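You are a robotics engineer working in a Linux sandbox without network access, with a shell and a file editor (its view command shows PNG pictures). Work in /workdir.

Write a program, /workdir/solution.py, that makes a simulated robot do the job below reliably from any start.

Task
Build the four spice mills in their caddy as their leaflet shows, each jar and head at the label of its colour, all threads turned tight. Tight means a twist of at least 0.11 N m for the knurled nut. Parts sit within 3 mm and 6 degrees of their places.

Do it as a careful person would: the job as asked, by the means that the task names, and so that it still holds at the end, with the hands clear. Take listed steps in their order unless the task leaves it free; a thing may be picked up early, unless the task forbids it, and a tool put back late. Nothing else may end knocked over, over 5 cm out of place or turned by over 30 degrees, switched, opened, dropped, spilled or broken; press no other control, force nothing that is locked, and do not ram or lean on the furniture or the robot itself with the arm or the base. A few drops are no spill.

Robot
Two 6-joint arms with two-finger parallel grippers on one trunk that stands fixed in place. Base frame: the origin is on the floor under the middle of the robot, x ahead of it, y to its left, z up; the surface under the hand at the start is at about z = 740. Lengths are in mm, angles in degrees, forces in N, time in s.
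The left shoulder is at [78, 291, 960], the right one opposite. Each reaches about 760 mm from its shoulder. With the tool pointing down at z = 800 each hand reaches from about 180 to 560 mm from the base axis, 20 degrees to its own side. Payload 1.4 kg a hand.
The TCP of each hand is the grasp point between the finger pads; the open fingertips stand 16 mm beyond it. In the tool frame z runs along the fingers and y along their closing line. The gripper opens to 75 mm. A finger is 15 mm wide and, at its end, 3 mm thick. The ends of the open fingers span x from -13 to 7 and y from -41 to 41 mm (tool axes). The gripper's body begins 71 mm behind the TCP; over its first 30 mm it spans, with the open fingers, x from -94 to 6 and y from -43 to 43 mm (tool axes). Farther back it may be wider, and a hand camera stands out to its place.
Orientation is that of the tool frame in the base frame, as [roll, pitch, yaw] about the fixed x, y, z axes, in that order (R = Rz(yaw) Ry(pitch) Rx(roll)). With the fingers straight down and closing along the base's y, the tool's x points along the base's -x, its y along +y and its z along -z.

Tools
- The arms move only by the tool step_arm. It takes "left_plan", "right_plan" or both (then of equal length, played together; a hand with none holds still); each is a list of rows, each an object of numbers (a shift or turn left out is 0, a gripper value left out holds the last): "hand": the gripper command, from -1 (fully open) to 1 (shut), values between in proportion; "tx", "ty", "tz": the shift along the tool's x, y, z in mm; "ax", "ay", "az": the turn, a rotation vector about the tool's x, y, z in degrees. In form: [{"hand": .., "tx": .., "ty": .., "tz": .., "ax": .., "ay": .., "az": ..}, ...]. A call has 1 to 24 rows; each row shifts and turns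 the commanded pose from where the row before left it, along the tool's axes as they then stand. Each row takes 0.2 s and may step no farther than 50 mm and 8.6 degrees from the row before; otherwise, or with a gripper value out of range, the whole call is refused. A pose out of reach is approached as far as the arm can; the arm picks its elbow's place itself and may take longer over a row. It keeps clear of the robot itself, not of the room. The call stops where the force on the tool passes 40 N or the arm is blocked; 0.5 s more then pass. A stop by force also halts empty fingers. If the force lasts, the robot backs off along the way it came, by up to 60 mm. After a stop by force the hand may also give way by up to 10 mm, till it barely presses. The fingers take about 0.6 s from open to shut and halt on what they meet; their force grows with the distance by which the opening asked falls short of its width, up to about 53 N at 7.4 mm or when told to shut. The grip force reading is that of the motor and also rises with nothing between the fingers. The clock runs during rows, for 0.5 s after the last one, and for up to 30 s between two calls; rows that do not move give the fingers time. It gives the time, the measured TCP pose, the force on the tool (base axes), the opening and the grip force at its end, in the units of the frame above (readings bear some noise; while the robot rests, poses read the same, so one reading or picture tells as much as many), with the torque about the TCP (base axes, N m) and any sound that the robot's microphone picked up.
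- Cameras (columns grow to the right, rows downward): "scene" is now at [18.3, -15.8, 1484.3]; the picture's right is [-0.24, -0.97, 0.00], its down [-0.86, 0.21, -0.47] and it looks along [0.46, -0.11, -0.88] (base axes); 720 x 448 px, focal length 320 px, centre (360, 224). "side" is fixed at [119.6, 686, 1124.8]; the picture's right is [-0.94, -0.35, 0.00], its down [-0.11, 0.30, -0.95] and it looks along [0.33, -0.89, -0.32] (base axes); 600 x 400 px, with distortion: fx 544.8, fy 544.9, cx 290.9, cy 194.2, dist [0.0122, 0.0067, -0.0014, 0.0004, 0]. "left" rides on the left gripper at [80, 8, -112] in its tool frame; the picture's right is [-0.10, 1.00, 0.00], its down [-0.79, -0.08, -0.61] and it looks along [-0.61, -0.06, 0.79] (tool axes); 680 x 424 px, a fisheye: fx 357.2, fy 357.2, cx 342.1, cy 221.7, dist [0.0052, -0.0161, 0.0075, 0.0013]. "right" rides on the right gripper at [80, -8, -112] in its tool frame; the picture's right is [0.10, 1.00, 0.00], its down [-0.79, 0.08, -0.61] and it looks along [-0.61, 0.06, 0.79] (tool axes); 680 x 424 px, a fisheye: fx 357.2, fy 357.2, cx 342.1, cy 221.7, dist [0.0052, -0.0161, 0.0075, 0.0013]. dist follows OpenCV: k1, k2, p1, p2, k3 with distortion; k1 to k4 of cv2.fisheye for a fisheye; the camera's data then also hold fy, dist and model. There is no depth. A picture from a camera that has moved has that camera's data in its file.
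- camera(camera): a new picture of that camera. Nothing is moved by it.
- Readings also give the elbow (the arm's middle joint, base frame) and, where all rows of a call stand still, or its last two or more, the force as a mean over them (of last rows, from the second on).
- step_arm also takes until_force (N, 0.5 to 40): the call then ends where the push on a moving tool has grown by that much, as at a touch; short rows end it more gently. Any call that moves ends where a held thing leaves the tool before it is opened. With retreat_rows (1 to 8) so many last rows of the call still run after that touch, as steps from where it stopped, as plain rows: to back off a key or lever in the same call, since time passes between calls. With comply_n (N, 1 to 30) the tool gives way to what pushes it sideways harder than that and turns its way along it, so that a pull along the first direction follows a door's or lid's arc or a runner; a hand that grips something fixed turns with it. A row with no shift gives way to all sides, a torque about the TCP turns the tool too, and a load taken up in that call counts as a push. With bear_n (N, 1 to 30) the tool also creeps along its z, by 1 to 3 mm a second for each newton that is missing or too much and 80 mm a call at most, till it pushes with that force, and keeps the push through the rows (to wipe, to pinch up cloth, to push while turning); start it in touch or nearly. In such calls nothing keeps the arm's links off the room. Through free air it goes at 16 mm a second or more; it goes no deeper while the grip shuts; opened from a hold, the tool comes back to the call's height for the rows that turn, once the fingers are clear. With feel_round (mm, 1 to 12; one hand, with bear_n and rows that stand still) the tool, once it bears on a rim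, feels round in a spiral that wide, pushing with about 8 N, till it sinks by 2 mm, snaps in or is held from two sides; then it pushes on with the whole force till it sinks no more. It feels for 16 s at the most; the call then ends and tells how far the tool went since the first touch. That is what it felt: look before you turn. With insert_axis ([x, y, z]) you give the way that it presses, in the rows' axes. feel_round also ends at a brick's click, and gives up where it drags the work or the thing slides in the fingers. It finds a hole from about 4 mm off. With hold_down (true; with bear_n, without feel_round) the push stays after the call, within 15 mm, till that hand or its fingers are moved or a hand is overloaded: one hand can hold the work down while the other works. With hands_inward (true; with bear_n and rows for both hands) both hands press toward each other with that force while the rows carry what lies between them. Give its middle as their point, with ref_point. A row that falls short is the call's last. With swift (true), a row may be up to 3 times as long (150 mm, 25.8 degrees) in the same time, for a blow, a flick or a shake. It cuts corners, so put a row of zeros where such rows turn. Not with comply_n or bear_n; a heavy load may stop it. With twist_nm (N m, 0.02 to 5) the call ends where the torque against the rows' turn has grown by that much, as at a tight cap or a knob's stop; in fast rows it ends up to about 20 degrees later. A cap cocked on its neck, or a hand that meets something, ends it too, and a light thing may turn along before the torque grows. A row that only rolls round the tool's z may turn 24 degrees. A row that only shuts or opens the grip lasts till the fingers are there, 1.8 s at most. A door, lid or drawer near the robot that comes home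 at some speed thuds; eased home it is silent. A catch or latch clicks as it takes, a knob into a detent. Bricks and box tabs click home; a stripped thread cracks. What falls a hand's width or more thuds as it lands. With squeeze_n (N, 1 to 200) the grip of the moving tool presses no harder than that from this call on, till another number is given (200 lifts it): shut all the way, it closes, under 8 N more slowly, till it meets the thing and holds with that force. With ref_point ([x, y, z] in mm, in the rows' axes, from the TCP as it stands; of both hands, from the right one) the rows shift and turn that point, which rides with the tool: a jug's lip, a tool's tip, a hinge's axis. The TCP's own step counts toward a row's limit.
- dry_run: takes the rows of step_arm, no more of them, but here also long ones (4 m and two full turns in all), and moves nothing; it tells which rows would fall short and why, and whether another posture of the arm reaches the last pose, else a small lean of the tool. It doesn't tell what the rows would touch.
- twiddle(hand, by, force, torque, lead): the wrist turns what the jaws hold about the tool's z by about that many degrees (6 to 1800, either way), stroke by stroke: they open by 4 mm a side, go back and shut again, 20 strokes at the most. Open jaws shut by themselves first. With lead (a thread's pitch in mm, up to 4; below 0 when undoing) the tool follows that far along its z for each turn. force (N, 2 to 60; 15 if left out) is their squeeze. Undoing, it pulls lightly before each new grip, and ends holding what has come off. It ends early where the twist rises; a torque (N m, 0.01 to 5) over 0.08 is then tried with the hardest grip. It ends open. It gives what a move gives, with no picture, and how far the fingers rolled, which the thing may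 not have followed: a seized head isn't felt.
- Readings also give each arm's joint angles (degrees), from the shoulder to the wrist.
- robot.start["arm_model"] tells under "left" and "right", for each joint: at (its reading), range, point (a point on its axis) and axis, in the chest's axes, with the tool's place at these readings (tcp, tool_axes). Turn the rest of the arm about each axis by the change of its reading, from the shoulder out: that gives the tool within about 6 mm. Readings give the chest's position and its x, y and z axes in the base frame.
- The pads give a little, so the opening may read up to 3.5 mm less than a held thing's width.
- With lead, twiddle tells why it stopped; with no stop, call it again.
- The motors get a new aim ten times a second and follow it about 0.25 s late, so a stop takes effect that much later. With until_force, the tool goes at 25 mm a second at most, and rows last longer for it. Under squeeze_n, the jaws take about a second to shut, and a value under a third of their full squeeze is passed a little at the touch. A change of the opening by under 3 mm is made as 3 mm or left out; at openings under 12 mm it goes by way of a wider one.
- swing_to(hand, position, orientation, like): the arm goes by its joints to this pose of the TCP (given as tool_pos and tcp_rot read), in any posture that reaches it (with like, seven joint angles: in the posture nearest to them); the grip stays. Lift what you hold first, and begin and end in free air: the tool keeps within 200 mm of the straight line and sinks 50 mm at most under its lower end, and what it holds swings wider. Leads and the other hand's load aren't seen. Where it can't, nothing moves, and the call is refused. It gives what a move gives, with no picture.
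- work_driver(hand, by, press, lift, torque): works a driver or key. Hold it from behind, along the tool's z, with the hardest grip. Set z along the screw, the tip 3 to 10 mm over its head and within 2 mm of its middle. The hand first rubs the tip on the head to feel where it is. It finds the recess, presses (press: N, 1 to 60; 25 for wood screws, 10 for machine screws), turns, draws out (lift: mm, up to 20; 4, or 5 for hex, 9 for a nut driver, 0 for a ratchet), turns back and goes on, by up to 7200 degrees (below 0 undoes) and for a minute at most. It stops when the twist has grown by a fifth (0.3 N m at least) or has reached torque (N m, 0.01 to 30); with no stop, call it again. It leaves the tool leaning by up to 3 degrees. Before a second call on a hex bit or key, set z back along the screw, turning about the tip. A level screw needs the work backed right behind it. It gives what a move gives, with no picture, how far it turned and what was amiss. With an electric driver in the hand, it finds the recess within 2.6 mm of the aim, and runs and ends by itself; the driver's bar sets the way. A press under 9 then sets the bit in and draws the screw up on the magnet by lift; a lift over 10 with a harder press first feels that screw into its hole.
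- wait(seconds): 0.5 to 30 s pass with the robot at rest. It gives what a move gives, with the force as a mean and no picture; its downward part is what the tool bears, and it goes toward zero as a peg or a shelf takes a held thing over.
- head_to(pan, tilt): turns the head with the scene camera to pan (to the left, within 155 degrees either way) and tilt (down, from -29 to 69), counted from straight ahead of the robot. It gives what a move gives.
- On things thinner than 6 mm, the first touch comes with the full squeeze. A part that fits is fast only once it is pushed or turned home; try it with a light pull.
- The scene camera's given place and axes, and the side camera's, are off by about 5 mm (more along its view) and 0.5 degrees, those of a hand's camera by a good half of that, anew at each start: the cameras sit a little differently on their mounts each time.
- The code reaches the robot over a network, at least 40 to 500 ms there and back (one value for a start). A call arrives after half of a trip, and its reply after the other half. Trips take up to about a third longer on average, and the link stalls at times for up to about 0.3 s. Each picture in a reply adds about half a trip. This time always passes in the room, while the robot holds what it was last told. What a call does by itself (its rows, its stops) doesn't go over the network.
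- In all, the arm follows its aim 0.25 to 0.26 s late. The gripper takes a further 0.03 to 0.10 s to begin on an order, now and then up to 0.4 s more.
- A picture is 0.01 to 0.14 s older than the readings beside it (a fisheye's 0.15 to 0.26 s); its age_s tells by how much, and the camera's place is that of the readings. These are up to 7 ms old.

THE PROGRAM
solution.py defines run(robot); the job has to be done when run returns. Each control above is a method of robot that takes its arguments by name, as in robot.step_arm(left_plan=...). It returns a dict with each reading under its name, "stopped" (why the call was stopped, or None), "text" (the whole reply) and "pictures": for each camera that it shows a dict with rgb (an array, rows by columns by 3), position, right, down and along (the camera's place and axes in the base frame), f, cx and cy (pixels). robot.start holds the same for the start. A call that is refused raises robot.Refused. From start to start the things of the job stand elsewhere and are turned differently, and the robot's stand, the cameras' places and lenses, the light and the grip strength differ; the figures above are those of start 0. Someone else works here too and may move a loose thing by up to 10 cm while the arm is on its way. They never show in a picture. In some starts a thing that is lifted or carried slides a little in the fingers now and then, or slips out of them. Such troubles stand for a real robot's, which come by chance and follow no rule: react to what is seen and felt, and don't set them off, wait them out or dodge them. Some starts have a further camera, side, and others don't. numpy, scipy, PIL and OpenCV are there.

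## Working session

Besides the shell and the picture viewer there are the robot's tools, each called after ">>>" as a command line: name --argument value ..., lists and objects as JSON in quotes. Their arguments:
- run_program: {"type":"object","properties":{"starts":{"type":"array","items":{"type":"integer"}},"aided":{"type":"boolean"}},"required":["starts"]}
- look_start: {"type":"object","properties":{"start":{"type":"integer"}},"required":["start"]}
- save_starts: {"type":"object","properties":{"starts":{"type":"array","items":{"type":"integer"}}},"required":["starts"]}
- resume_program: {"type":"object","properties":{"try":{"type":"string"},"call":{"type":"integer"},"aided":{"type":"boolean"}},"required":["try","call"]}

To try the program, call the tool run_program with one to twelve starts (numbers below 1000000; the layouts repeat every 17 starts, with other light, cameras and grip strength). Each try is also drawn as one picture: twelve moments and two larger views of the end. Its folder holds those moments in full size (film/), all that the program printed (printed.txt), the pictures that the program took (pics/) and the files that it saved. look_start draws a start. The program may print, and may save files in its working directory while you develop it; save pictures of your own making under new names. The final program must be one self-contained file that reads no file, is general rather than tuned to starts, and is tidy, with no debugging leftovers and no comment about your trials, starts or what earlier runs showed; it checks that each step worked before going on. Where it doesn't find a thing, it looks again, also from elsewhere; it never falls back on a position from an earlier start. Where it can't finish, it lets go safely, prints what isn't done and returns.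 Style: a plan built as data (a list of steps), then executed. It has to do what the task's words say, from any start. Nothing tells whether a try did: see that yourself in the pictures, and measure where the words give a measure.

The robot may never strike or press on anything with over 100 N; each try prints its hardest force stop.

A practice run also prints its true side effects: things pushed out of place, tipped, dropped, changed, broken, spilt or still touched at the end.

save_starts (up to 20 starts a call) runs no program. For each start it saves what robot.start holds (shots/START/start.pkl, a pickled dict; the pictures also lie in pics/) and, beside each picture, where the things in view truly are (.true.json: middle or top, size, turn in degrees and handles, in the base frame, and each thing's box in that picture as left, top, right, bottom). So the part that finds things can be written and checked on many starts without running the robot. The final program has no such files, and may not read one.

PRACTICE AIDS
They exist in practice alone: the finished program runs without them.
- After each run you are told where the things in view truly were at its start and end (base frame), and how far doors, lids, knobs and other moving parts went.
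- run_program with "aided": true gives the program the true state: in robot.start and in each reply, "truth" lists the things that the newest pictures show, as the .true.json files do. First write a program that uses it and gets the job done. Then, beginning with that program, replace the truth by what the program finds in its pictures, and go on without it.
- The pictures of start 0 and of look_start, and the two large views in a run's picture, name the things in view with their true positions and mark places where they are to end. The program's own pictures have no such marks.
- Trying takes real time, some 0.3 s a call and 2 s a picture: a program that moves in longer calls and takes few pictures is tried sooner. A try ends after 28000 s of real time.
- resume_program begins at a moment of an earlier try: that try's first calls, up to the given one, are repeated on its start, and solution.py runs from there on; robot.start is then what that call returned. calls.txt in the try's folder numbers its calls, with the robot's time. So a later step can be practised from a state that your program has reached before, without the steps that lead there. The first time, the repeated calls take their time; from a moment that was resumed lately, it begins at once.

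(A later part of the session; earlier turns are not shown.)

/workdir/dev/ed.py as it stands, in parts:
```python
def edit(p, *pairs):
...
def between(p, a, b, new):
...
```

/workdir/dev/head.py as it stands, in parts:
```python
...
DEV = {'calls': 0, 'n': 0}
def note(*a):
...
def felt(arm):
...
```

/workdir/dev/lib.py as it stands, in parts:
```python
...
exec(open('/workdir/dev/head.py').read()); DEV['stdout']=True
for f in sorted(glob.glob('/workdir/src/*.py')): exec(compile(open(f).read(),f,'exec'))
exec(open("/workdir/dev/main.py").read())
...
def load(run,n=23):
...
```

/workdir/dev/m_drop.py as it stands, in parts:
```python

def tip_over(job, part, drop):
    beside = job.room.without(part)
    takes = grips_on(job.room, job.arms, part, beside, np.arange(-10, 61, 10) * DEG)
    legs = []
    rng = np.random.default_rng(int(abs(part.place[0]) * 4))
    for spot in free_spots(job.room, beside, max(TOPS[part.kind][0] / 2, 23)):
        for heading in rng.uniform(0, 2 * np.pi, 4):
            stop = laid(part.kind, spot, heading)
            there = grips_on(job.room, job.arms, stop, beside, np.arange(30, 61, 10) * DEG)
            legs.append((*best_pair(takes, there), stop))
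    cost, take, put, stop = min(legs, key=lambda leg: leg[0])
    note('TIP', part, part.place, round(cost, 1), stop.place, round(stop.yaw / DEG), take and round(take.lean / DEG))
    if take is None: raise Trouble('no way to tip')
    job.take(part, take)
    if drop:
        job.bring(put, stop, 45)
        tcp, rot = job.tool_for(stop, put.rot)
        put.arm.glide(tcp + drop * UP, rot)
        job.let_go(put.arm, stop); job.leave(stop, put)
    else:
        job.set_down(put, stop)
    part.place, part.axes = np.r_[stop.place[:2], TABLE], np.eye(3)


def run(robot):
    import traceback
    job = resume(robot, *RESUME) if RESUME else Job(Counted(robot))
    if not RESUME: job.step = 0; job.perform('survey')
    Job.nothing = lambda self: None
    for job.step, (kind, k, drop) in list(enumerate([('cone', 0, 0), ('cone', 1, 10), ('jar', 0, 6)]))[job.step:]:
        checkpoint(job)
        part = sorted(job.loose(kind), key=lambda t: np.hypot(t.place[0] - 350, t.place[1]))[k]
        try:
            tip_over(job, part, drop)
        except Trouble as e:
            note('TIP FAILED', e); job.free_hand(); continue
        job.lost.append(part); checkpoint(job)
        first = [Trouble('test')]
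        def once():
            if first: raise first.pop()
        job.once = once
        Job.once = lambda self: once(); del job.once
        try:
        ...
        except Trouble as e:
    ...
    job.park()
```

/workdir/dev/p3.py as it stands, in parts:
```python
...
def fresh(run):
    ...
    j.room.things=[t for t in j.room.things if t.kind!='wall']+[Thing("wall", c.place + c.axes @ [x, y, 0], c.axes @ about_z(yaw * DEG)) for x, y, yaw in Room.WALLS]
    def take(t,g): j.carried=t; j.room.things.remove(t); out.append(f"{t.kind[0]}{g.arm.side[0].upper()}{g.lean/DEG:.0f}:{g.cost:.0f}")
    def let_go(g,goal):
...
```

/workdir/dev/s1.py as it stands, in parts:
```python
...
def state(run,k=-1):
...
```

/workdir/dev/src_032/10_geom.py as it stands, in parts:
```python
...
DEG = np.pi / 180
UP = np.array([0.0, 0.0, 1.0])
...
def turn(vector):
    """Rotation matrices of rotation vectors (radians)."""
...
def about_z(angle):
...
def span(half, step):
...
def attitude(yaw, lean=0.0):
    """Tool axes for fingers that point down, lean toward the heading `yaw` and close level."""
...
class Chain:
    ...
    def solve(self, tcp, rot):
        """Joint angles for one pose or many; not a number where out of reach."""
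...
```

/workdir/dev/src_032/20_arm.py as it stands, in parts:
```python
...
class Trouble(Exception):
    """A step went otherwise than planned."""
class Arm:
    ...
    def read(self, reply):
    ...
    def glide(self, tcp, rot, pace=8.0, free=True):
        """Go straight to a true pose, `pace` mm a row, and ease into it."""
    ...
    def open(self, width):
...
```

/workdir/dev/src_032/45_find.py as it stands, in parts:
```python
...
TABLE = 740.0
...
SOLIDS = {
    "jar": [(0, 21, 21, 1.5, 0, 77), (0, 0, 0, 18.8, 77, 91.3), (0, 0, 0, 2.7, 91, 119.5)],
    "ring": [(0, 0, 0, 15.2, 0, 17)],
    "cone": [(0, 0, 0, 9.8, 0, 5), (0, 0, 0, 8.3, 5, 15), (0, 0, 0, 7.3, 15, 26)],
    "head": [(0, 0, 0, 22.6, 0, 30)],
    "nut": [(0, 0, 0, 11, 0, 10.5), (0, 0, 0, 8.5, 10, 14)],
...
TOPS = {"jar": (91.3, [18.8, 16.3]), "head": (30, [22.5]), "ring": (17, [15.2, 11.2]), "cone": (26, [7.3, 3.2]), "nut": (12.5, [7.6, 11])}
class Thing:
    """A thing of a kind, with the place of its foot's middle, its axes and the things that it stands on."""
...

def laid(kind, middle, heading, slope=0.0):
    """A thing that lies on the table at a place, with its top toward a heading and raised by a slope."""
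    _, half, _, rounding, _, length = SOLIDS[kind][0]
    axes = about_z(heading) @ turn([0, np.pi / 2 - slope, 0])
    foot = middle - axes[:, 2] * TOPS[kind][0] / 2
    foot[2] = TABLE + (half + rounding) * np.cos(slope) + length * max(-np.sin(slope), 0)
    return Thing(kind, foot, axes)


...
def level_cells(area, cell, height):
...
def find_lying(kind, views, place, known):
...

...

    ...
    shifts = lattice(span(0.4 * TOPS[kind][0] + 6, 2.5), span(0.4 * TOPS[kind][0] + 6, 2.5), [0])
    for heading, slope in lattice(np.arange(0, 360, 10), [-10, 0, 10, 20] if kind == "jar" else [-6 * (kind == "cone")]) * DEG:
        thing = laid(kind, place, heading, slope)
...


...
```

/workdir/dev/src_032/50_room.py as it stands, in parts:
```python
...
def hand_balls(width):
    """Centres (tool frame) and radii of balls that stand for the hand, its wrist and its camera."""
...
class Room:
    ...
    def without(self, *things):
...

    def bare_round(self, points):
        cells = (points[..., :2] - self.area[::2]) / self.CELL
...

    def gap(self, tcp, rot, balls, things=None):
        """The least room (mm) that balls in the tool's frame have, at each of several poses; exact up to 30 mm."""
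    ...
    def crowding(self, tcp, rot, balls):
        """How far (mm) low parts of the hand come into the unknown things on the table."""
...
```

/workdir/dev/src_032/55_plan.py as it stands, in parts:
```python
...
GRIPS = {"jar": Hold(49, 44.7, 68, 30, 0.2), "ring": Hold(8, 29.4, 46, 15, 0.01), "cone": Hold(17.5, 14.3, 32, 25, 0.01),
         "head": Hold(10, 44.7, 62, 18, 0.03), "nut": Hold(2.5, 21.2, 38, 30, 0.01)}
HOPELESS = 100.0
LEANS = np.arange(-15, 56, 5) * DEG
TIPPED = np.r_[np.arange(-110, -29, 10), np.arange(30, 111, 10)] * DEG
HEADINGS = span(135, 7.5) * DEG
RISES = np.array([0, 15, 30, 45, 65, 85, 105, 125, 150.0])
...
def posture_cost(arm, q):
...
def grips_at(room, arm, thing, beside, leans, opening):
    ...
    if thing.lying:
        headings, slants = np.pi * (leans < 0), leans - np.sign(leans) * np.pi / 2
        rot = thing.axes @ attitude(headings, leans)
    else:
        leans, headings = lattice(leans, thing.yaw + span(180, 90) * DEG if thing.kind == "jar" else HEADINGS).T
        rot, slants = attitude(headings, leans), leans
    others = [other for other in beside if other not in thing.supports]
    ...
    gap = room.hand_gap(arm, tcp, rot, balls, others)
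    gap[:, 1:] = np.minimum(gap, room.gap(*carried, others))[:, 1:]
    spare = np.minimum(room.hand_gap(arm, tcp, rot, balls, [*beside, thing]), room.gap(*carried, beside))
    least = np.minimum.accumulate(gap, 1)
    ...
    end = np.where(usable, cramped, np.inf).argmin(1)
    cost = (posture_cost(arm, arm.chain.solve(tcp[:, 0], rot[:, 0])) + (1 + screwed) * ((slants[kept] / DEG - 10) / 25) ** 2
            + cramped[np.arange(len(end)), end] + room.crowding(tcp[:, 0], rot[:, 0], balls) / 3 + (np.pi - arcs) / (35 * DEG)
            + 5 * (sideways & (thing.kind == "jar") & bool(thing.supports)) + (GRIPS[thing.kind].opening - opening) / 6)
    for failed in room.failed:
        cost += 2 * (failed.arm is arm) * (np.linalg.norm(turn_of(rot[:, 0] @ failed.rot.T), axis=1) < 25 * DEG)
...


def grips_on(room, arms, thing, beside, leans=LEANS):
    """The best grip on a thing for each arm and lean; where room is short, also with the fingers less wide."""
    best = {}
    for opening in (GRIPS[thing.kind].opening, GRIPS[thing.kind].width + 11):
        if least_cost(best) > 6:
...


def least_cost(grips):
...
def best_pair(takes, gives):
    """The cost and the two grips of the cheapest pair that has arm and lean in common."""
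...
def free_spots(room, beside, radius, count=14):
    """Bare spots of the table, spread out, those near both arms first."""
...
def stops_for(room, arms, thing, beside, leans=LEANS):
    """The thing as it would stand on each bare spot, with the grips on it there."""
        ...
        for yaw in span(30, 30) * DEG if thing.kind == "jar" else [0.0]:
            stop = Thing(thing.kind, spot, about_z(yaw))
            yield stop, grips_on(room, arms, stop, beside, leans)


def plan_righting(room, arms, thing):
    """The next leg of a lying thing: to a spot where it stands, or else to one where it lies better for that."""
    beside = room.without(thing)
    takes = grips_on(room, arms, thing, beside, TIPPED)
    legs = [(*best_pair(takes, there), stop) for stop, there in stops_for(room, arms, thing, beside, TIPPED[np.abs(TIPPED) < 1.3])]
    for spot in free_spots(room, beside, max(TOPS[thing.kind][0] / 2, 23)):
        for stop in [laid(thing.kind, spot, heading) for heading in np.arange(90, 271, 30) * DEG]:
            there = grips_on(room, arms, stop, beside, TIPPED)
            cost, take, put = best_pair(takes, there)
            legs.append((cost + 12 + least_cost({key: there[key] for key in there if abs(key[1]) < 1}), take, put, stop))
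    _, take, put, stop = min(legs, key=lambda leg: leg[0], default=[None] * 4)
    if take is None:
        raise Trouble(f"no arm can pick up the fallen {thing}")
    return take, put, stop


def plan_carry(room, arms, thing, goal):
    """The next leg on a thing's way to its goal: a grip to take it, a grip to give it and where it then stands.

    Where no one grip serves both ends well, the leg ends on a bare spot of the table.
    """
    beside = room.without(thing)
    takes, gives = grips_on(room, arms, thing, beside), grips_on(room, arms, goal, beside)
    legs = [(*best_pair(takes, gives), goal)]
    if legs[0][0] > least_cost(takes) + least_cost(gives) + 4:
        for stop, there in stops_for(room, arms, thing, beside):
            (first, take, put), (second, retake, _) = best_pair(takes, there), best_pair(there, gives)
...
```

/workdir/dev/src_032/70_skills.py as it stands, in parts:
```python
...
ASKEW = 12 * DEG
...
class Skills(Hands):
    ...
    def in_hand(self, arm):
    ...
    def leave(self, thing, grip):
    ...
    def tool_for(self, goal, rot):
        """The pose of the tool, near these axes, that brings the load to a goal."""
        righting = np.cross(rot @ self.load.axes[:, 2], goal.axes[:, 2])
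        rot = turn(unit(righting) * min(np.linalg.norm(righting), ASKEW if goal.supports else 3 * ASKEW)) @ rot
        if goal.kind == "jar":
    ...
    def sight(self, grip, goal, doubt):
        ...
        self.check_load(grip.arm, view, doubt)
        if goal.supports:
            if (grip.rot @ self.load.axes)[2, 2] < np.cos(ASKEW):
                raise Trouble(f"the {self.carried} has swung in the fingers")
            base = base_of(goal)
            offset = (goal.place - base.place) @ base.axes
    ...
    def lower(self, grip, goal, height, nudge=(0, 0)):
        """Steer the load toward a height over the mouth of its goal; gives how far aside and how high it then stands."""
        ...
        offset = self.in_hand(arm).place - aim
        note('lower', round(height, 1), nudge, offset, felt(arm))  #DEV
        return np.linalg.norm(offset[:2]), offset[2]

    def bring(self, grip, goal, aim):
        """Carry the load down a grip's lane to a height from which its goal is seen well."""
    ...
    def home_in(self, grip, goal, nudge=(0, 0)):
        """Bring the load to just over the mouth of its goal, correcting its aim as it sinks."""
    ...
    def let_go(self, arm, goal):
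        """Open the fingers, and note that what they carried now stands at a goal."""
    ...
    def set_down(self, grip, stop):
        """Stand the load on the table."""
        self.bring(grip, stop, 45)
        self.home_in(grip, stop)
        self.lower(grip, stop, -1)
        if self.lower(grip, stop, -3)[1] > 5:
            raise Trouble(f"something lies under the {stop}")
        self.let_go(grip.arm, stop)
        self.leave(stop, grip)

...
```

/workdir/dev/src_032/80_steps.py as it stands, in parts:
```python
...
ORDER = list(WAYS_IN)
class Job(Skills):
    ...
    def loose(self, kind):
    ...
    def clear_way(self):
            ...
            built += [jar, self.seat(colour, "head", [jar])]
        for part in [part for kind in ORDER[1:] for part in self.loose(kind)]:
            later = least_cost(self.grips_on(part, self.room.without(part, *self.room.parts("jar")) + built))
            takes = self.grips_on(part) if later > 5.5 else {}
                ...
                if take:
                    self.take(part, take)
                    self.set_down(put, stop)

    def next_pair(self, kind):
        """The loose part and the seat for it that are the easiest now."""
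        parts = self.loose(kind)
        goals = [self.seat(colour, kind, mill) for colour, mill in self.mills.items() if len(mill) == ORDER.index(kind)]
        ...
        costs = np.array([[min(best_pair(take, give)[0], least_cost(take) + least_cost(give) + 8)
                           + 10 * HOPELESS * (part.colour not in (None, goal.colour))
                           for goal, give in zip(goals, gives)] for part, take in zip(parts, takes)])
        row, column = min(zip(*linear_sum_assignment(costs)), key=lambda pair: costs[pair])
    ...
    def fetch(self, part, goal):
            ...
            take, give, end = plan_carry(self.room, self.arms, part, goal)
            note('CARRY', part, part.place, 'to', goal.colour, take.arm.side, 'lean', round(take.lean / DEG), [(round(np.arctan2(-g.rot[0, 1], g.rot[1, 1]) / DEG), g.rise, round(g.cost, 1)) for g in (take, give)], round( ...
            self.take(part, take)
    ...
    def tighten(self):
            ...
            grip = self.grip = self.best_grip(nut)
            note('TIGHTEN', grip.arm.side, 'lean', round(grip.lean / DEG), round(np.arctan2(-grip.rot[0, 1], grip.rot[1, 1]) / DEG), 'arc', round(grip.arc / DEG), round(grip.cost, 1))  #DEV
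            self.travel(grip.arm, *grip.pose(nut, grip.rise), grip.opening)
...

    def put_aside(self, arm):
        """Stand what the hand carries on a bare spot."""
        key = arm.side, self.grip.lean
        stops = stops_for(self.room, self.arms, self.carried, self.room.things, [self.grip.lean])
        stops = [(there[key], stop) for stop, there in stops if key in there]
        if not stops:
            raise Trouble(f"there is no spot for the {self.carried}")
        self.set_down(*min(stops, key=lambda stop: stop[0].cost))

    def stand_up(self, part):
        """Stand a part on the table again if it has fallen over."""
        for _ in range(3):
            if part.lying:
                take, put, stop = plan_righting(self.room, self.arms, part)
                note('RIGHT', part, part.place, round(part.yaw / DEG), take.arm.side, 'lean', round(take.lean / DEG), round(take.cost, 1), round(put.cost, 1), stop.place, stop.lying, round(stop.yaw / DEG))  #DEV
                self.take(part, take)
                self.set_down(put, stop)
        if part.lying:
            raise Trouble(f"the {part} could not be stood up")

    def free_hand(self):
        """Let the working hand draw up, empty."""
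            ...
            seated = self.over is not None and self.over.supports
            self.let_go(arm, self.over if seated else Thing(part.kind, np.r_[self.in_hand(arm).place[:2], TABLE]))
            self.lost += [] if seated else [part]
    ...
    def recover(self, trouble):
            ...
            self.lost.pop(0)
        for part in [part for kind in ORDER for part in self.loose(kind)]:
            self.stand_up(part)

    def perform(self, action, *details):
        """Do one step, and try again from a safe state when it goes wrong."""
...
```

```bash
cd /workdir/dev && python - <<'EOF'
from ed import *
edit('45_find.py',
('''def laid(kind, middle, heading, slope=0.0):
    """A thing that lies on the table at a place, with its top toward a heading and raised by a slope."""
    _, half, _, rounding, _, length = SOLIDS[kind][0]
''','''def laid(kind, middle, heading, slope=0.0):
    """A thing that lies on the table at a place, with its top toward a heading and propped up by a slope."""
    _, half, _, rounding, _, length = SOLIDS[kind][0]
    slope -= 6 * DEG * (kind == "cone")
'''),
('''[-10, 0, 10, 20] if kind == "jar" else [-6 * (kind == "cone")]) * DEG''','''[-10, 0, 10, 20] if kind == "jar" else [0]) * DEG'''))
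edit('50_room.py',
('''    def bare_round(self, points):''','''    def shun(self, place):
        """Count a spot of the table as taken."""
        self.free = np.minimum(self.free, np.linalg.norm(level_cells(self.area, self.CELL, place[2]) - place, axis=-1))

    def bare_round(self, points):'''))
edit('55_plan.py',
('''LEANS = np.arange(-15, 56, 5) * DEG
TIPPED = np.r_[np.arange(-110, -29, 10), np.arange(30, 111, 10)] * DEG
''','''# Leans (degrees) of the tool from the axis of a standing thing, and of a lying one.
LEANS = np.arange(-15, 56, 5)
TIPPED = np.r_[np.arange(-110, -29, 10), np.arange(30, 111, 10)]
'''),
('''        headings, slants = np.pi * (leans < 0), leans - np.sign(leans) * np.pi / 2
        rot = thing.axes @ attitude(headings, leans)
''','''        headings, slants = np.pi * (leans < 0), leans - 90 * np.sign(leans)
        rot = thing.axes @ attitude(headings, leans * DEG)
'''),
('''rot, slants = attitude(headings, leans), leans''','''rot, slants = attitude(headings, leans * DEG), leans'''),
('''    gap[:, 1:] = np.minimum(gap, room.gap(*carried, others))[:, 1:]
''','''    gap[:, 0] = np.minimum(gap[:, 0], room.gap(tcp[:, 0], rot[:, 0], hand_balls(0), others))
    gap[:, 1:] = np.minimum(gap, room.gap(*carried, others))[:, 1:]
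'''),
('''    cost = (posture_cost(arm, arm.chain.solve(tcp[:, 0], rot[:, 0])) + (1 + screwed) * ((slants[kept] / DEG - 10) / 25) ** 2
            + cramped[np.arange(len(end)), end] + room.crowding(tcp[:, 0], rot[:, 0], balls) / 3 + (np.pi - arcs) / (35 * DEG)
            + 5 * (sideways & (thing.kind == "jar") & bool(thing.supports)) + (GRIPS[thing.kind].opening - opening) / 6)
''','''    cost = (posture_cost(arm, arm.chain.solve(tcp[:, 0], rot[:, 0])) + (1 + screwed) * ((slants[kept] - 10) / 25) ** 2
            + cramped[np.arange(len(end)), end] + room.crowding(tcp[:, 0], rot[:, 0], balls) / 3
            + (np.pi - arcs) / (35 * DEG) + (GRIPS[thing.kind].opening - opening) / 6)
    if thing.supports:
        cost += 5 * (sideways & (thing.kind == "jar")) + np.maximum(leans - 35, 0) / 2.5
'''))
between('55_plan.py','def plan_righting','def plan_carry','''def plan_righting(room, arms, thing):
    """The next leg of a lying thing: to a spot where it stands, or else to one where it lies better for that.

    A squat thing is let go aslant on the rim of its foot, from where it falls upright.
    """
    beside, slant = room.without(thing), 30 * (thing.kind != "jar")
    takes, legs = grips_on(room, arms, thing, beside, TIPPED), []
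    for stop, there in stops_for(room, arms, thing, beside, np.arange(-60, 61, 10)):
        cost, take, put = best_pair(takes, {(side, lean + slant * np.sign(lean)): there[side, lean] for side, lean in there})
        if take:
            foot = stop.place + SOLIDS[thing.kind][0][3] * np.sin(slant * DEG) * UP
            legs.append((cost, take, put, Thing(thing.kind, foot, put.rot @ take.rot.T @ thing.axes)))
    if min((leg[0] for leg in legs), default=HOPELESS) > 12:
        for spot in free_spots(room, beside, max(TOPS[thing.kind][0] / 2, 23)):
            for stop in [laid(thing.kind, spot, heading) for heading in np.arange(90, 271, 30) * DEG]:
                there = grips_on(room, arms, stop, beside, TIPPED)
                cost, take, put = best_pair(takes, there)
                retakes = {(side, lean): there[side, lean] for side, lean in there if abs(lean) <= 50 + 0.7 * slant}
                legs.append((cost + 9 + least_cost(retakes), take, put, stop))
    _, take, put, stop = min(legs, key=lambda leg: leg[0], default=[None] * 4)
    if take is None:
        raise Trouble(f"no arm can pick up the fallen {thing}")
    return take, put, stop


''')
edit('70_skills.py',
('''        note('lower', round(height, 1), nudge, offset, felt(arm))  #DEV
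''','''        note('lower', round(height, 1), nudge, offset, felt(arm))  #DEV
        if arm.reply[arm.side + "_ft_force"][2] > 16 and offset[2] > 6:
            raise Trouble(f"something holds up the hand with the {self.carried}")
'''),
('''        """Stand the load on the table."""
        self.bring(grip, stop, 45)
        self.home_in(grip, stop)
        self.lower(grip, stop, -1)
        if self.lower(grip, stop, -3)[1] > 5:
            raise Trouble(f"something lies under the {stop}")
''','''        """Put the load on the table; a spot where it does not get down is not tried again."""
        try:
            self.bring(grip, stop, 45)
            self.home_in(grip, stop)
            self.lower(grip, stop, -1)
            if self.lower(grip, stop, -3)[1] > 5:
                raise Trouble(f"the {stop} does not get down to the table")
        except Trouble:
            self.room.shun(stop.place)
            raise
'''))
edit('80_steps.py',
('''                self.take(part, take)
                self.set_down(put, stop)
        if part.lying:
            raise Trouble(f"the {part} could not be stood up")
''','''                self.take(part, take)
                self.set_down(put, stop)
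        if part.lying:
            raise Trouble(f"the {part} could not be stood up")
        part.place[2], part.axes = TABLE, about_z(part.yaw)
'''))
import re
for f in ('80_steps.py',):
    p='/workdir/src/'+f; s=open(p).read(); s=s.replace('round(take.lean / DEG)','round(take.lean)').replace('round(grip.lean / DEG)','round(grip.lean)'); open(p,'w').write(s)
EOF
grep -n "lean" ../src/7* ../src/8* | grep -v DEV; sed -i 's/g.lean\/DEG/g.lean/g' p3.py p2.py; cat lib.py | head -20
```

```text
../src/80_steps.py:111:        key = arm.side, self.grip.lean
../src/80_steps.py:112:        stops = stops_for(self.room, self.arms, self.carried, self.room.things, [self.grip.lean])
import os; os.environ['OMP_NUM_THREADS']='1'
import pickle, glob, json, sys, time
sys.path.insert(0,'/workdir'); sys.path.insert(0,'/workdir/dev')
exec(open('/workdir/dev/head.py').read()); DEV['stdout']=True
for f in sorted(glob.glob('/workdir/src/*.py')): exec(compile(open(f).read(),f,'exec'))
exec(open("/workdir/dev/main.py").read())
cv2.setNumThreads(1)
from mont import mont
from plot import plot
np.set_printoptions(precision=2,suppress=True,linewidth=200)
class FakeRobot:
    def __init__(s,n): s.start=pickle.load(open(f'/workdir/shots/{n%17}/start.pkl','rb'))
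def mkview(d):
    v=View.__new__(View); v.__dict__.update(d); return v
def truth(n):
    T={}
    for f in glob.glob(f'/workdir/shots/{n%17}/pics/*.true.json'):
        for t in json.load(open(f))['things']: T[(t['name'],tuple(t['centre']))]=t
    return list(T.values())
def save(name,rgb): cv2.imwrite('/workdir/v/'+name+'.png',np.clip(rgb[...,::-1] if rgb.ndim==3 else rgb,0,255).astype(np.uint8))
```

```bash
cd /workdir/dev && python - <<'EOF'
from ed import *
between('55_plan.py','def plan_righting','def plan_carry','''def plan_landing(room, arms, thing, takes):
    """How to stand a thing that is held in one of some grips: that grip, a grip to give it and its pose as it is let go.

    A squat thing may be let go aslant, for it falls upright. What cannot be stood is laid down for a better grip.
    """
    beside, slack, legs = room.without(thing), 30 * (thing.kind != "jar"), []
    for stop, there in stops_for(room, arms, thing, beside, np.arange(-60, 61, 10)):
        for put, slant in itertools.product(there.values(), span(slack, 10)):
            take = takes.get((put.arm.side, put.lean + slant))
            if take:
                foot = stop.place + SOLIDS[thing.kind][0][3] * abs(np.sin(slant * DEG)) * UP
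                aslant = Thing(thing.kind, foot, turn(slant * DEG * put.rot[:, 1]) @ stop.axes)
                legs.append((take.cost + put.cost + abs(slant) / 30, take, put, aslant))
    if min((leg[0] for leg in legs), default=HOPELESS) > 12:
        for spot in free_spots(room, beside, max(TOPS[thing.kind][0] / 2, 23)):
            for stop in [laid(thing.kind, spot, heading) for heading in np.arange(90, 271, 30) * DEG]:
                there = grips_on(room, arms, stop, beside, TIPPED)
                cost, take, put = best_pair(takes, there)
                retake = least_cost({key: grip for key, grip in there.items() if abs(grip.lean) <= 50 + 0.7 * slack})
                legs.append((cost + 9 + retake, take, put, stop))
    _, take, put, stop = min(legs, key=lambda leg: leg[0], default=[None] * 4)
    if take is None:
        raise Trouble(f"there is no way to stand the {thing} on the table")
    return take, put, stop


''')
edit('45_find.py',('''def laid(kind''','''def stood(kind, place, heading=0.0):
    """A thing that stands on the table under a place."""
    return Thing(kind, np.r_[place[:2], TABLE], about_z(heading))


def laid(kind'''))
edit('55_plan.py',('stop = Thing(thing.kind, spot, about_z(yaw))','stop = stood(thing.kind, spot, yaw)'))
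edit('70_skills.py',
('ASKEW if goal.supports else 3 * ASKEW','ASKEW'),
('''        self.let_go(grip.arm, stop)
''','''        self.let_go(grip.arm, stop if stop.lying else stood(stop.kind, stop.place, stop.yaw))
'''),
('''        if goal.supports:
            if (grip.rot @ self.load.axes)[2, 2] < np.cos(ASKEW):
                raise Trouble(f"the {self.carried} has swung in the fingers")
''','''        if grip.rot @ self.load.axes[:, 2] @ goal.axes[:, 2] < np.cos(ASKEW if goal.supports else 2 * ASKEW):
            raise Trouble(f"the {self.carried} has swung in the fingers")
        if goal.supports:
'''))
between('80_steps.py','    def put_aside','    def free_hand','''    def put_aside(self, arm):
        """Put what the hand carries on a bare spot."""
        x, _, z = self.load.axes[:, 2]
        lean = 10 * round(np.arctan2(-x, -z) / DEG / 10)
        _, put, stop = plan_landing(self.room, {arm.side: arm}, self.carried, {(arm.side, lean): self.grip})
        note('ASIDE', self.carried, lean, put.lean, round(put.cost, 1), stop.place, stop.axes[:, 2])  #DEV
        self.set_down(put, stop)

    def stand_up(self, part):
        """Stand a part on the table again if it has fallen over."""
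        for _ in range(3):
            if part.lying:
                takes = grips_on(self.room, self.arms, part, self.room.without(part), TIPPED)
                take, put, stop = plan_landing(self.room, self.arms, part, takes)
                note('RIGHT', part, part.place, round(part.yaw / DEG), take.arm.side, 'lean', take.lean, put.lean, round(take.cost, 1), round(put.cost, 1), stop.place, stop.lying, round(stop.yaw / DEG))  #DEV
                self.take(part, take)
                self.set_down(put, stop)
        if part.lying:
            raise Trouble(f"the {part} could not be stood up")

''')
edit('80_steps.py',("Thing(part.kind, np.r_[self.in_hand(arm).place[:2], TABLE])","stood(part.kind, self.in_hand(arm).place)"))
EOF
cat > ly3.py <<'EOF'
from s1 import *
import lib
lib.note=lambda *a:0
rng=np.random.default_rng(1)
for run in sys.argv[2:]:
    j=state(run,1); kind=sys.argv[1]
    for part in j.loose(kind)[:3]:
        old=part.place.copy(),part.axes.copy(); h=rng.uniform(-180,180)
        t=laid(kind,part.place,h*DEG); part.place,part.axes=t.place,t.axes; t0=time.time(); out=[]
        try:
          for _ in range(3):
            takes=grips_on(j.room,j.arms,part,j.room.without(part),TIPPED)
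            take,put,stop=plan_landing(j.room,j.arms,part,takes)
            rel=np.arccos(np.clip(put.rot@take.rot.T@part.axes[:,2]@stop.axes[:,2],-1,1))/DEG
            out.append(f"{take.arm.side[0]} {take.lean}/{put.lean} {take.cost:.1f}/{put.cost:.1f} mis{rel:.0f}{' L' if stop.lying else ''}")
            if not stop.lying: break
            part.place,part.axes=stop.place,stop.axes
        except Trouble as e: out.append(str(e))
        print(run,old[0][:2].round(),round(h),*out,f'{time.time()-t0:.0f}s',flush=True)
        part.place,part.axes=old
EOF
(python ly3.py cone 032_start34 032_start42 032_start55 032_start37 > /tmp/a1 2>&1 & python ly3.py jar 032_start34 032_start42 032_start55 032_start37 > /tmp/a2 2>&1; wait); cat /tmp/a1 /tmp/a2
```

```text
032_start34 [ 371. -155.] 4 r 80/50.0 1.8/3.2 mis0 3s
032_start34 [375. -95.] 162 r -60/-30.0 2.9/2.6 mis0 3s
032_start34 [ 332. -264.] -128 r -60/-30.0 2.8/2.6 mis0 3s
032_start42 [ 323. -341.] 162 r -80/-80 1.3/1.3 mis0 L r -50/-20.0 2.9/1.4 mis0 9s
032_start42 [480.  41.] -68 there is no way to stand the cone on the table 5s
032_start42 [286. -30.] -28 l 80/50.0 1.8/2.6 mis0 3s
032_start55 [ 326. -161.] 118 l -60/-30.0 2.1/2.6 mis0 3s
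032_start55 [243. 292.] -33 there is no way to stand the cone on the table 5s
032_start55 [310.  90.] 18 r 100/100 1.2/1.2 mis0 L l -60/-30.0 2.5/2.6 mis0 8s
032_start37 [ 404. -341.] -170 r -60/-30.0 2.2/2.7 mis0 2s
032_start37 [ 449. -347.] 91 r 70/40.0 3.7/1.4 mis0 3s
032_start37 [369.  53.] 14 there is no way to stand the cone on the table 3s
032_start34 [428.  60.] 4 l 100/100 0.5/0.4 mis0 L r -50/-50.0 2.2/6.4 mis0 2s
032_start34 [290. 120.] 162 r 100/100 2.0/0.5 mis0 L l -50/-50.0 1.7/7.2 mis0 2s
032_start34 [303.  29.] -128 r -50/-50.0 2.8/6.4 mis0 1s
032_start42 [438. 126.] 162 l -40/-40.0 4.1/4.1 mis0 1s
032_start42 [287.  39.] -68 r 60/60.0 14.1/4.0 mis0 1s
032_start42 [295. 112.] -28 r 110/110 11.2/0.8 mis0 L l -40/-40.0 3.2/4.1 mis0 3s
032_start55 [311. 282.] 118 l 60/60.0 6.0/4.0 mis0 1s
032_start55 [430. 171.] -33 there is no way to stand the red jar on the table 1s
032_start55 [291. 192.] 18 l 100/100 2.2/0.3 mis0 L l 60/60.0 3.4/4.3 mis0 2s
032_start37 [419. 142.] -170 l -50/-50.0 2.3/7.0 mis0 1s
032_start37 [431.  59.] 91 there is no way to stand the green jar on the table 1s
032_start37 [534.  76.] 14 there is no way to stand the red jar on the table 1s
```

```bash
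cd /workdir/dev && python - <<'EOF'
from ed import *
edit('55_plan.py',
('''def grips_on(room, arms, thing, beside, leans=LEANS):
    """The best grip on a thing for each arm and lean; where room is short, also with the fingers less wide."""
    best = {}
''','''def grips_on(room, arms, thing, beside, leans=LEANS):
    """The best grip on a thing for each arm and lean; where room is short, also with the fingers less wide."""
    best, leans = {}, TIPPED if thing.lying else leans
'''),
('there = grips_on(room, arms, stop, beside, TIPPED)','there = grips_on(room, arms, stop, beside)'))
edit('80_steps.py',
('''                takes = grips_on(self.room, self.arms, part, self.room.without(part), TIPPED)
                take, put, stop = plan_landing(self.room, self.arms, part, takes)
''','''                take, put, stop = plan_landing(self.room, self.arms, part, self.grips_on(part))
'''),
('''                           + 10 * HOPELESS * (part.colour not in (None, goal.colour))
''','''                           + 12 * part.lying + 10 * HOPELESS * (part.colour not in (None, goal.colour))
'''),
('''        for _ in range(3):
            take, give, end = plan_carry''','''        self.stand_up(part)
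        for _ in range(3):
            take, give, end = plan_carry'''),
('''        for part in [part for kind in ORDER for part in self.loose(kind)]:
            self.stand_up(part)
''','''        for part in [part for kind in ORDER for part in self.loose(kind) if part.lying]:
            if least_cost(self.grips_on(part)) < 5:
                self.stand_up(part)
'''),
('''for part in [part for kind in ORDER[1:] for part in self.loose(kind)]:
            later''','''for part in [part for kind in ORDER[1:] for part in self.loose(kind) if not part.lying]:
            later'''))
EOF
python - <<'EOF'
p='/workdir/dev/m_drop.py'; s=open(p).read()
a=s.index('def tip_over'); b=s.index('def run')
s=s[:a]+'''def tip_over(job, part, drop):
    "let the part go so far aslant that it falls over"
    beside = job.room.without(part); over = 60 if part.kind != 'jar' else 90
    takes = grips_on(job.room, job.arms, part, beside, np.arange(0, 51, 10))
    legs = []; rng = np.random.default_rng(int(abs(part.place[0]) * 4))
    for spot in free_spots(job.room, beside, max(TOPS[part.kind][0] / 2, 30)):
        for heading in rng.uniform(0, 2 * np.pi, 5):
            if part.kind == 'jar':
                stop = laid(part.kind, spot, heading); there = grips_on(job.room, job.arms, stop, beside); legs.append((*best_pair(takes, there), stop))
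            else:
                for put in grips_on(job.room, job.arms, stood(part.kind, spot), beside, [-30, -20]).values():
                    take = takes.get((put.arm.side, put.lean + over))
                    if take: legs.append((take.cost + put.cost + rng.uniform(0, 3), take, put, Thing(part.kind, spot + 9 * UP, turn(over * DEG * put.rot[:, 1]))))
                break
    cost, take, put, stop = min(legs, key=lambda leg: leg[0], default=[0, None, None, None])
    if take is None: raise Trouble('no way to tip')
    note('TIP', part, part.place, round(cost, 1), stop.place, round(stop.yaw / DEG), take.lean)
    job.take(part, take)
    job.bring(put, stop, 45)
    tcp, rot = job.tool_for(stop, put.rot)
    put.arm.glide(tcp + drop * UP, rot)
    job.let_go(put.arm, stop); job.leave(stop, put)
    part.place, part.axes = np.r_[stop.place[:2], TABLE], np.eye(3)


'''+s[b:]
s=s.replace("[('cone', 0, 0), ('cone', 1, 10), ('jar', 0, 6)]","[('cone', 0, 3), ('cone', 1, 12), ('jar', 0, 6)]")
s=s.replace("            if first: raise first.pop()\n","            if first: raise first.pop()\n            job.stand_up(part)\n")
open(p,'w').write(s)
EOF
cd .. && MAIN=dev/m_drop.py ./build.sh && echo built
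```

```text
built
```

>>> run_program --starts '[0,2,7,8,13]'

```text
start 0: the program ran to its end; ended at 613 s after 261 calls; force stops 0; side effects: none; picture: runs/034_start0/film.png
truly, at the start (base frame, mm): sea salt mill jar middle [302.0, 121.0, 800.0], turned 19.0 degrees; grinding ring middle [317.0, -74.0, 748.0], turned 53.0 degrees; grinding cone middle [381.0, 158.0, 753.0], turned 89.0 degrees; blue mill head middle [507.0, -449.0, 755.0], turned 173.0 degrees; pink salt mill jar middle [440.0, 61.0, 800.0], turned 29.0 degrees; grinding ring middle [293.0, -205.0, 748.0], turned 17.0 degrees; grinding cone middle [387.0, -94.0, 753.0], turned -2.0 degrees; red mill head middle [327.0, -434.0, 755.0], turned -162.0 degrees; pepper mill jar middle [486.0, 155.0, 800.0], turned 94.0 degrees; grinding ring middle [366.0, -200.0, 748.0], turned -107.0 degrees; grinding cone middle [383.0, -154.0, 753.0], turned -85.0 degrees; black mill head middle [300.0, -509.0, 755.0], turned -161.0 degrees; dill seed mill jar middle [315.0, 30.0, 800.0], turned -5.0 degrees; grinding ring middle [351.0, -328.0, 748.0], turned 72.0 degrees; grinding cone middle [345.0, -263.0, 753.0], turned -92.0 degrees; green mill head middle [433.0, -404.0, 755.0], turned -177.0 degrees
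truly, at the end (base frame, mm): sea salt mill jar middle [302.0, 121.0, 800.0], turned 19.0 degrees; grinding ring middle [317.0, -74.0, 748.0], turned 53.0 degrees; grinding cone middle [381.0, 158.0, 753.0], turned 89.0 degrees; blue mill head middle [507.0, -449.0, 755.0], turned 173.0 degrees; pink salt mill jar middle [440.0, 61.0, 800.0], turned 29.0 degrees; grinding ring middle [293.0, -205.0, 748.0], turned 17.0 degrees; grinding cone middle [376.0, -49.0, 753.0], turned 2.0 degrees; red mill head middle [327.0, -434.0, 755.0], turned -162.0 degrees; pepper mill jar middle [486.0, 155.0, 800.0], turned 94.0 degrees; grinding ring middle [366.0, -200.0, 748.0], turned -107.0 degrees; grinding cone middle [391.0, -166.0, 749.0], turned -70.0 degrees; black mill head middle [300.0, -509.0, 755.0], turned -161.0 degrees; dill seed mill jar middle [367.0, -89.0, 800.0], turned 26.0 degrees; grinding ring middle [351.0, -328.0, 748.0], turned 72.0 degrees; grinding cone middle [345.0, -263.0, 753.0], turned -92.0 degrees; green mill head middle [433.0, -404.0, 755.0], turned -177.0 degrees
once: test
once: the right arm was stopped: stopped in row 2 (right hand): the held thing left the tool; the commanded pose is now the measured one
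once: the cone has swung in the fingers
stood cone
once: test
stood jar

start 2: the program ran to its end; ended at 696 s after 294 calls; force stops 0; side effects: none; picture: runs/034_start2/film.png
truly, at the start (base frame, mm): sea salt mill jar middle [369.0, 230.0, 800.0], turned -165.0 degrees; grinding ring middle [497.0, 143.0, 748.0], turned -157.0 degrees; grinding cone middle [538.0, 33.0, 753.0], turned -177.0 degrees; blue mill head middle [450.0, -376.0, 755.0], turned 143.0 degrees; pink salt mill jar middle [411.0, 152.0, 800.0], turned 157.0 degrees; grinding ring middle [320.0, -44.0, 748.0], turned 82.0 degrees; grinding cone middle [314.0, 9.0, 753.0], turned -162.0 degrees; red mill head middle [345.0, -249.0, 755.0], turned -139.0 degrees; pepper mill jar middle [551.0, 221.0, 800.0], turned 40.0 degrees; grinding ring middle [278.0, 204.0, 748.0], turned 2.0 degrees; grinding cone middle [374.0, 73.0, 753.0], turned -110.0 degrees; black mill head middle [333.0, -391.0, 755.0], turned 69.0 degrees; dill seed mill jar middle [303.0, 73.0, 800.0], turned -88.0 degrees; grinding ring middle [385.0, -177.0, 748.0], turned -67.0 degrees; grinding cone middle [317.0, -176.0, 753.0], turned -3.0 degrees; green mill head middle [470.0, -295.0, 755.0], turned -81.0 degrees
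truly, at the end (base frame, mm): sea salt mill jar middle [371.0, 230.0, 800.0], turned -161.0 degrees; grinding ring middle [497.0, 143.0, 748.0], turned -157.0 degrees; grinding cone middle [538.0, 33.0, 753.0], turned -177.0 degrees; blue mill head middle [450.0, -376.0, 755.0], turned 143.0 degrees; pink salt mill jar middle [411.0, 152.0, 800.0], turned 157.0 degrees; grinding ring middle [320.0, -44.0, 748.0], turned 82.0 degrees; grinding cone middle [398.0, -298.0, 749.0], turned 85.0 degrees; red mill head middle [345.0, -249.0, 755.0], turned -139.0 degrees; pepper mill jar middle [551.0, 221.0, 800.0], turned 40.0 degrees; grinding ring middle [278.0, 204.0, 748.0], turned 2.0 degrees; grinding cone middle [374.0, 73.0, 753.0], turned -110.0 degrees; black mill head middle [333.0, -391.0, 755.0], turned 69.0 degrees; dill seed mill jar middle [303.0, 73.0, 800.0], turned -88.0 degrees; grinding ring middle [385.0, -177.0, 748.0], turned -67.0 degrees; grinding cone middle [317.0, -176.0, 753.0], turned -3.0 degrees; green mill head middle [470.0, -295.0, 755.0], turned -81.0 degrees
once: test
once: the fingers did not get hold of the cone
once: the fingers did not get hold of the cone
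once: the fingers did not get hold of the cone
once: the fingers did not get hold of the cone
once: the left arm was stopped: stopped in row 4 (left hand): the held thing left the tool; the commanded pose is now the measured one
once: the cone does not get down to the table
FAILED cone the cone does not get down to the table

start 7: the program ran to its end; ended at 605 s after 235 calls; force stops 0; side effects: none; picture: runs/034_start7/film.png
truly, at the start (base frame, mm): sea salt mill jar middle [295.0, 196.0, 800.0], turned -137.0 degrees; grinding ring middle [377.0, -160.0, 748.0], turned -5.0 degrees; grinding cone middle [530.0, 168.0, 753.0], turned 139.0 degrees; blue mill head middle [613.0, -415.0, 755.0], turned -100.0 degrees; pink salt mill jar middle [528.0, 102.0, 800.0], turned -168.0 degrees; grinding ring middle [459.0, 102.0, 748.0], turned 60.0 degrees; grinding cone middle [290.0, -176.0, 753.0], turned -180.0 degrees; red mill head middle [276.0, -356.0, 755.0], turned -8.0 degrees; pepper mill jar middle [635.0, 143.0, 800.0], turned -9.0 degrees; grinding ring middle [338.0, -305.0, 748.0], turned -172.0 degrees; grinding cone middle [541.0, -134.0, 753.0], turned 103.0 degrees; black mill head middle [321.0, -437.0, 755.0], turned 112.0 degrees; dill seed mill jar middle [369.0, 104.0, 800.0], turned 120.0 degrees; grinding ring middle [380.0, -253.0, 748.0], turned 93.0 degrees; grinding cone middle [306.0, -236.0, 753.0], turned 22.0 degrees; green mill head middle [436.0, -352.0, 755.0], turned -50.0 degrees
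truly, at the end (base frame, mm): sea salt mill jar middle [295.0, 196.0, 800.0], turned -137.0 degrees; grinding ring middle [377.0, -160.0, 748.0], turned -5.0 degrees; grinding cone middle [530.0, 168.0, 753.0], turned 139.0 degrees; blue mill head middle [613.0, -415.0, 755.0], turned -100.0 degrees; pink salt mill jar middle [528.0, 102.0, 800.0], turned -168.0 degrees; grinding ring middle [459.0, 102.0, 748.0], turned 60.0 degrees; grinding cone middle [300.0, -171.0, 753.0], turned 107.0 degrees; red mill head middle [276.0, -356.0, 755.0], turned -8.0 degrees; pepper mill jar middle [635.0, 143.0, 800.0], turned -9.0 degrees; grinding ring middle [338.0, -305.0, 748.0], turned -172.0 degrees; grinding cone middle [537.0, -213.0, 753.0], turned 101.0 degrees; black mill head middle [321.0, -437.0, 755.0], turned 112.0 degrees; dill seed mill jar middle [358.0, -369.0, 800.0], turned -30.0 degrees; grinding ring middle [380.0, -253.0, 748.0], turned 93.0 degrees; grinding cone middle [306.0, -236.0, 753.0], turned 22.0 degrees; green mill head middle [436.0, -352.0, 755.0], turned -50.0 degrees
once: test
stood cone
once: test
stood jar

start 8: the program ran to its end; ended at 439 s after 181 calls; force stops 0; side effects: none; picture: runs/034_start8/film.png
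truly, at the start (base frame, mm): sea salt mill jar middle [302.0, 111.0, 800.0], turned -84.0 degrees; grinding ring middle [321.0, 217.0, 748.0], turned 81.0 degrees; grinding cone middle [431.0, 180.0, 753.0], turned -174.0 degrees; blue mill head middle [480.0, -359.0, 755.0], turned 22.0 degrees; pink salt mill jar middle [446.0, 123.0, 800.0], turned -99.0 degrees; grinding ring middle [248.0, 211.0, 748.0], turned 30.0 degrees; grinding cone middle [327.0, -343.0, 753.0], turned -36.0 degrees; red mill head middle [285.0, -292.0, 755.0], turned -90.0 degrees; pepper mill jar middle [503.0, 203.0, 800.0], turned -77.0 degrees; grinding ring middle [249.0, -150.0, 748.0], turned 178.0 degrees; grinding cone middle [488.0, 38.0, 753.0], turned 105.0 degrees; black mill head middle [256.0, -358.0, 755.0], turned 100.0 degrees; dill seed mill jar middle [294.0, 38.0, 800.0], turned -2.0 degrees; grinding ring middle [320.0, -172.0, 748.0], turned -85.0 degrees; grinding cone middle [293.0, -31.0, 753.0], turned 115.0 degrees; green mill head middle [348.0, -282.0, 755.0], turned 10.0 degrees
truly, at the end (base frame, mm): sea salt mill jar middle [302.0, 111.0, 800.0], turned -84.0 degrees; grinding ring middle [321.0, 217.0, 748.0], turned 81.0 degrees; grinding cone middle [431.0, 180.0, 753.0], turned -174.0 degrees; blue mill head middle [480.0, -359.0, 755.0], turned 22.0 degrees; pink salt mill jar middle [446.0, 123.0, 800.0], turned -99.0 degrees; grinding ring middle [248.0, 211.0, 748.0], turned 30.0 degrees; grinding cone middle [327.0, -343.0, 753.0], turned -36.0 degrees; red mill head middle [285.0, -292.0, 755.0], turned -90.0 degrees; pepper mill jar middle [503.0, 203.0, 800.0], turned -77.0 degrees; grinding ring middle [249.0, -150.0, 748.0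], turned 178.0 degrees; grinding cone middle [277.0, -193.0, 753.0], turned -38.0 degrees; black mill head middle [256.0, -358.0, 755.0], turned 100.0 degrees; dill seed mill jar middle [294.0, 38.0, 800.0], turned -2.0 degrees; grinding ring middle [320.0, -172.0, 748.0], turned -85.0 degrees; grinding cone middle [295.0, -59.0, 753.0], turned 108.0 degrees; green mill head middle [348.0, -282.0, 755.0], turned 10.0 degrees
once: test
stood cone

start 13: the program ran to its end; ended at 765 s after 308 calls; force stops 0; side effects: none; picture: runs/034_start13/film.png
truly, at the start (base frame, mm): sea salt mill jar middle [327.0, 194.0, 800.0], turned -111.0 degrees; grinding ring middle [632.0, 240.0, 748.0], turned -9.0 degrees; grinding cone middle [540.0, -83.0, 753.0], turned 27.0 degrees; blue mill head middle [564.0, -415.0, 755.0], turned -89.0 degrees; pink salt mill jar middle [445.0, 77.0, 800.0], turned -57.0 degrees; grinding ring middle [294.0, 62.0, 748.0], turned 54.0 degrees; grinding cone middle [453.0, 199.0, 753.0], turned -161.0 degrees; red mill head middle [317.0, -276.0, 755.0], turned -171.0 degrees; pepper mill jar middle [484.0, 147.0, 800.0], turned -1.0 degrees; grinding ring middle [338.0, -181.0, 748.0], turned -62.0 degrees; grinding cone middle [352.0, 11.0, 753.0], turned -97.0 degrees; black mill head middle [323.0, -357.0, 755.0], turned -65.0 degrees; dill seed mill jar middle [365.0, 102.0, 800.0], turned -80.0 degrees; grinding ring middle [442.0, -412.0, 748.0], turned 104.0 degrees; grinding cone middle [355.0, -95.0, 753.0], turned -143.0 degrees; green mill head middle [413.0, -344.0, 755.0], turned 58.0 degrees
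truly, at the end (base frame, mm): sea salt mill jar middle [327.0, 194.0, 800.0], turned -111.0 degrees; grinding ring middle [632.0, 240.0, 748.0], turned -9.0 degrees; grinding cone middle [290.0, 8.0, 753.0], turned 94.0 degrees; blue mill head middle [564.0, -415.0, 755.0], turned -89.0 degrees; pink salt mill jar middle [445.0, 77.0, 800.0], turned -57.0 degrees; grinding ring middle [294.0, 62.0, 748.0], turned 54.0 degrees; grinding cone middle [453.0, 199.0, 753.0], turned -161.0 degrees; red mill head middle [317.0, -276.0, 755.0], turned -171.0 degrees; pepper mill jar middle [484.0, 147.0, 800.0], turned -1.0 degrees; grinding ring middle [338.0, -181.0, 748.0], turned -62.0 degrees; grinding cone middle [380.0, -298.0, 749.0], turned -94.0 degrees; black mill head middle [323.0, -357.0, 755.0], turned -65.0 degrees; dill seed mill jar middle [363.0, 113.0, 800.0], turned -30.0 degrees; grinding ring middle [442.0, -412.0, 748.0], turned 104.0 degrees; grinding cone middle [355.0, -95.0, 753.0], turned -143.0 degrees; green mill head middle [413.0, -344.0, 755.0], turned 58.0 degrees
once: test
once: the fingers did not get hold of the cone
once: the cone has swung in the fingers
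stood cone
once: test
stood cone
once: test
stood jar
```

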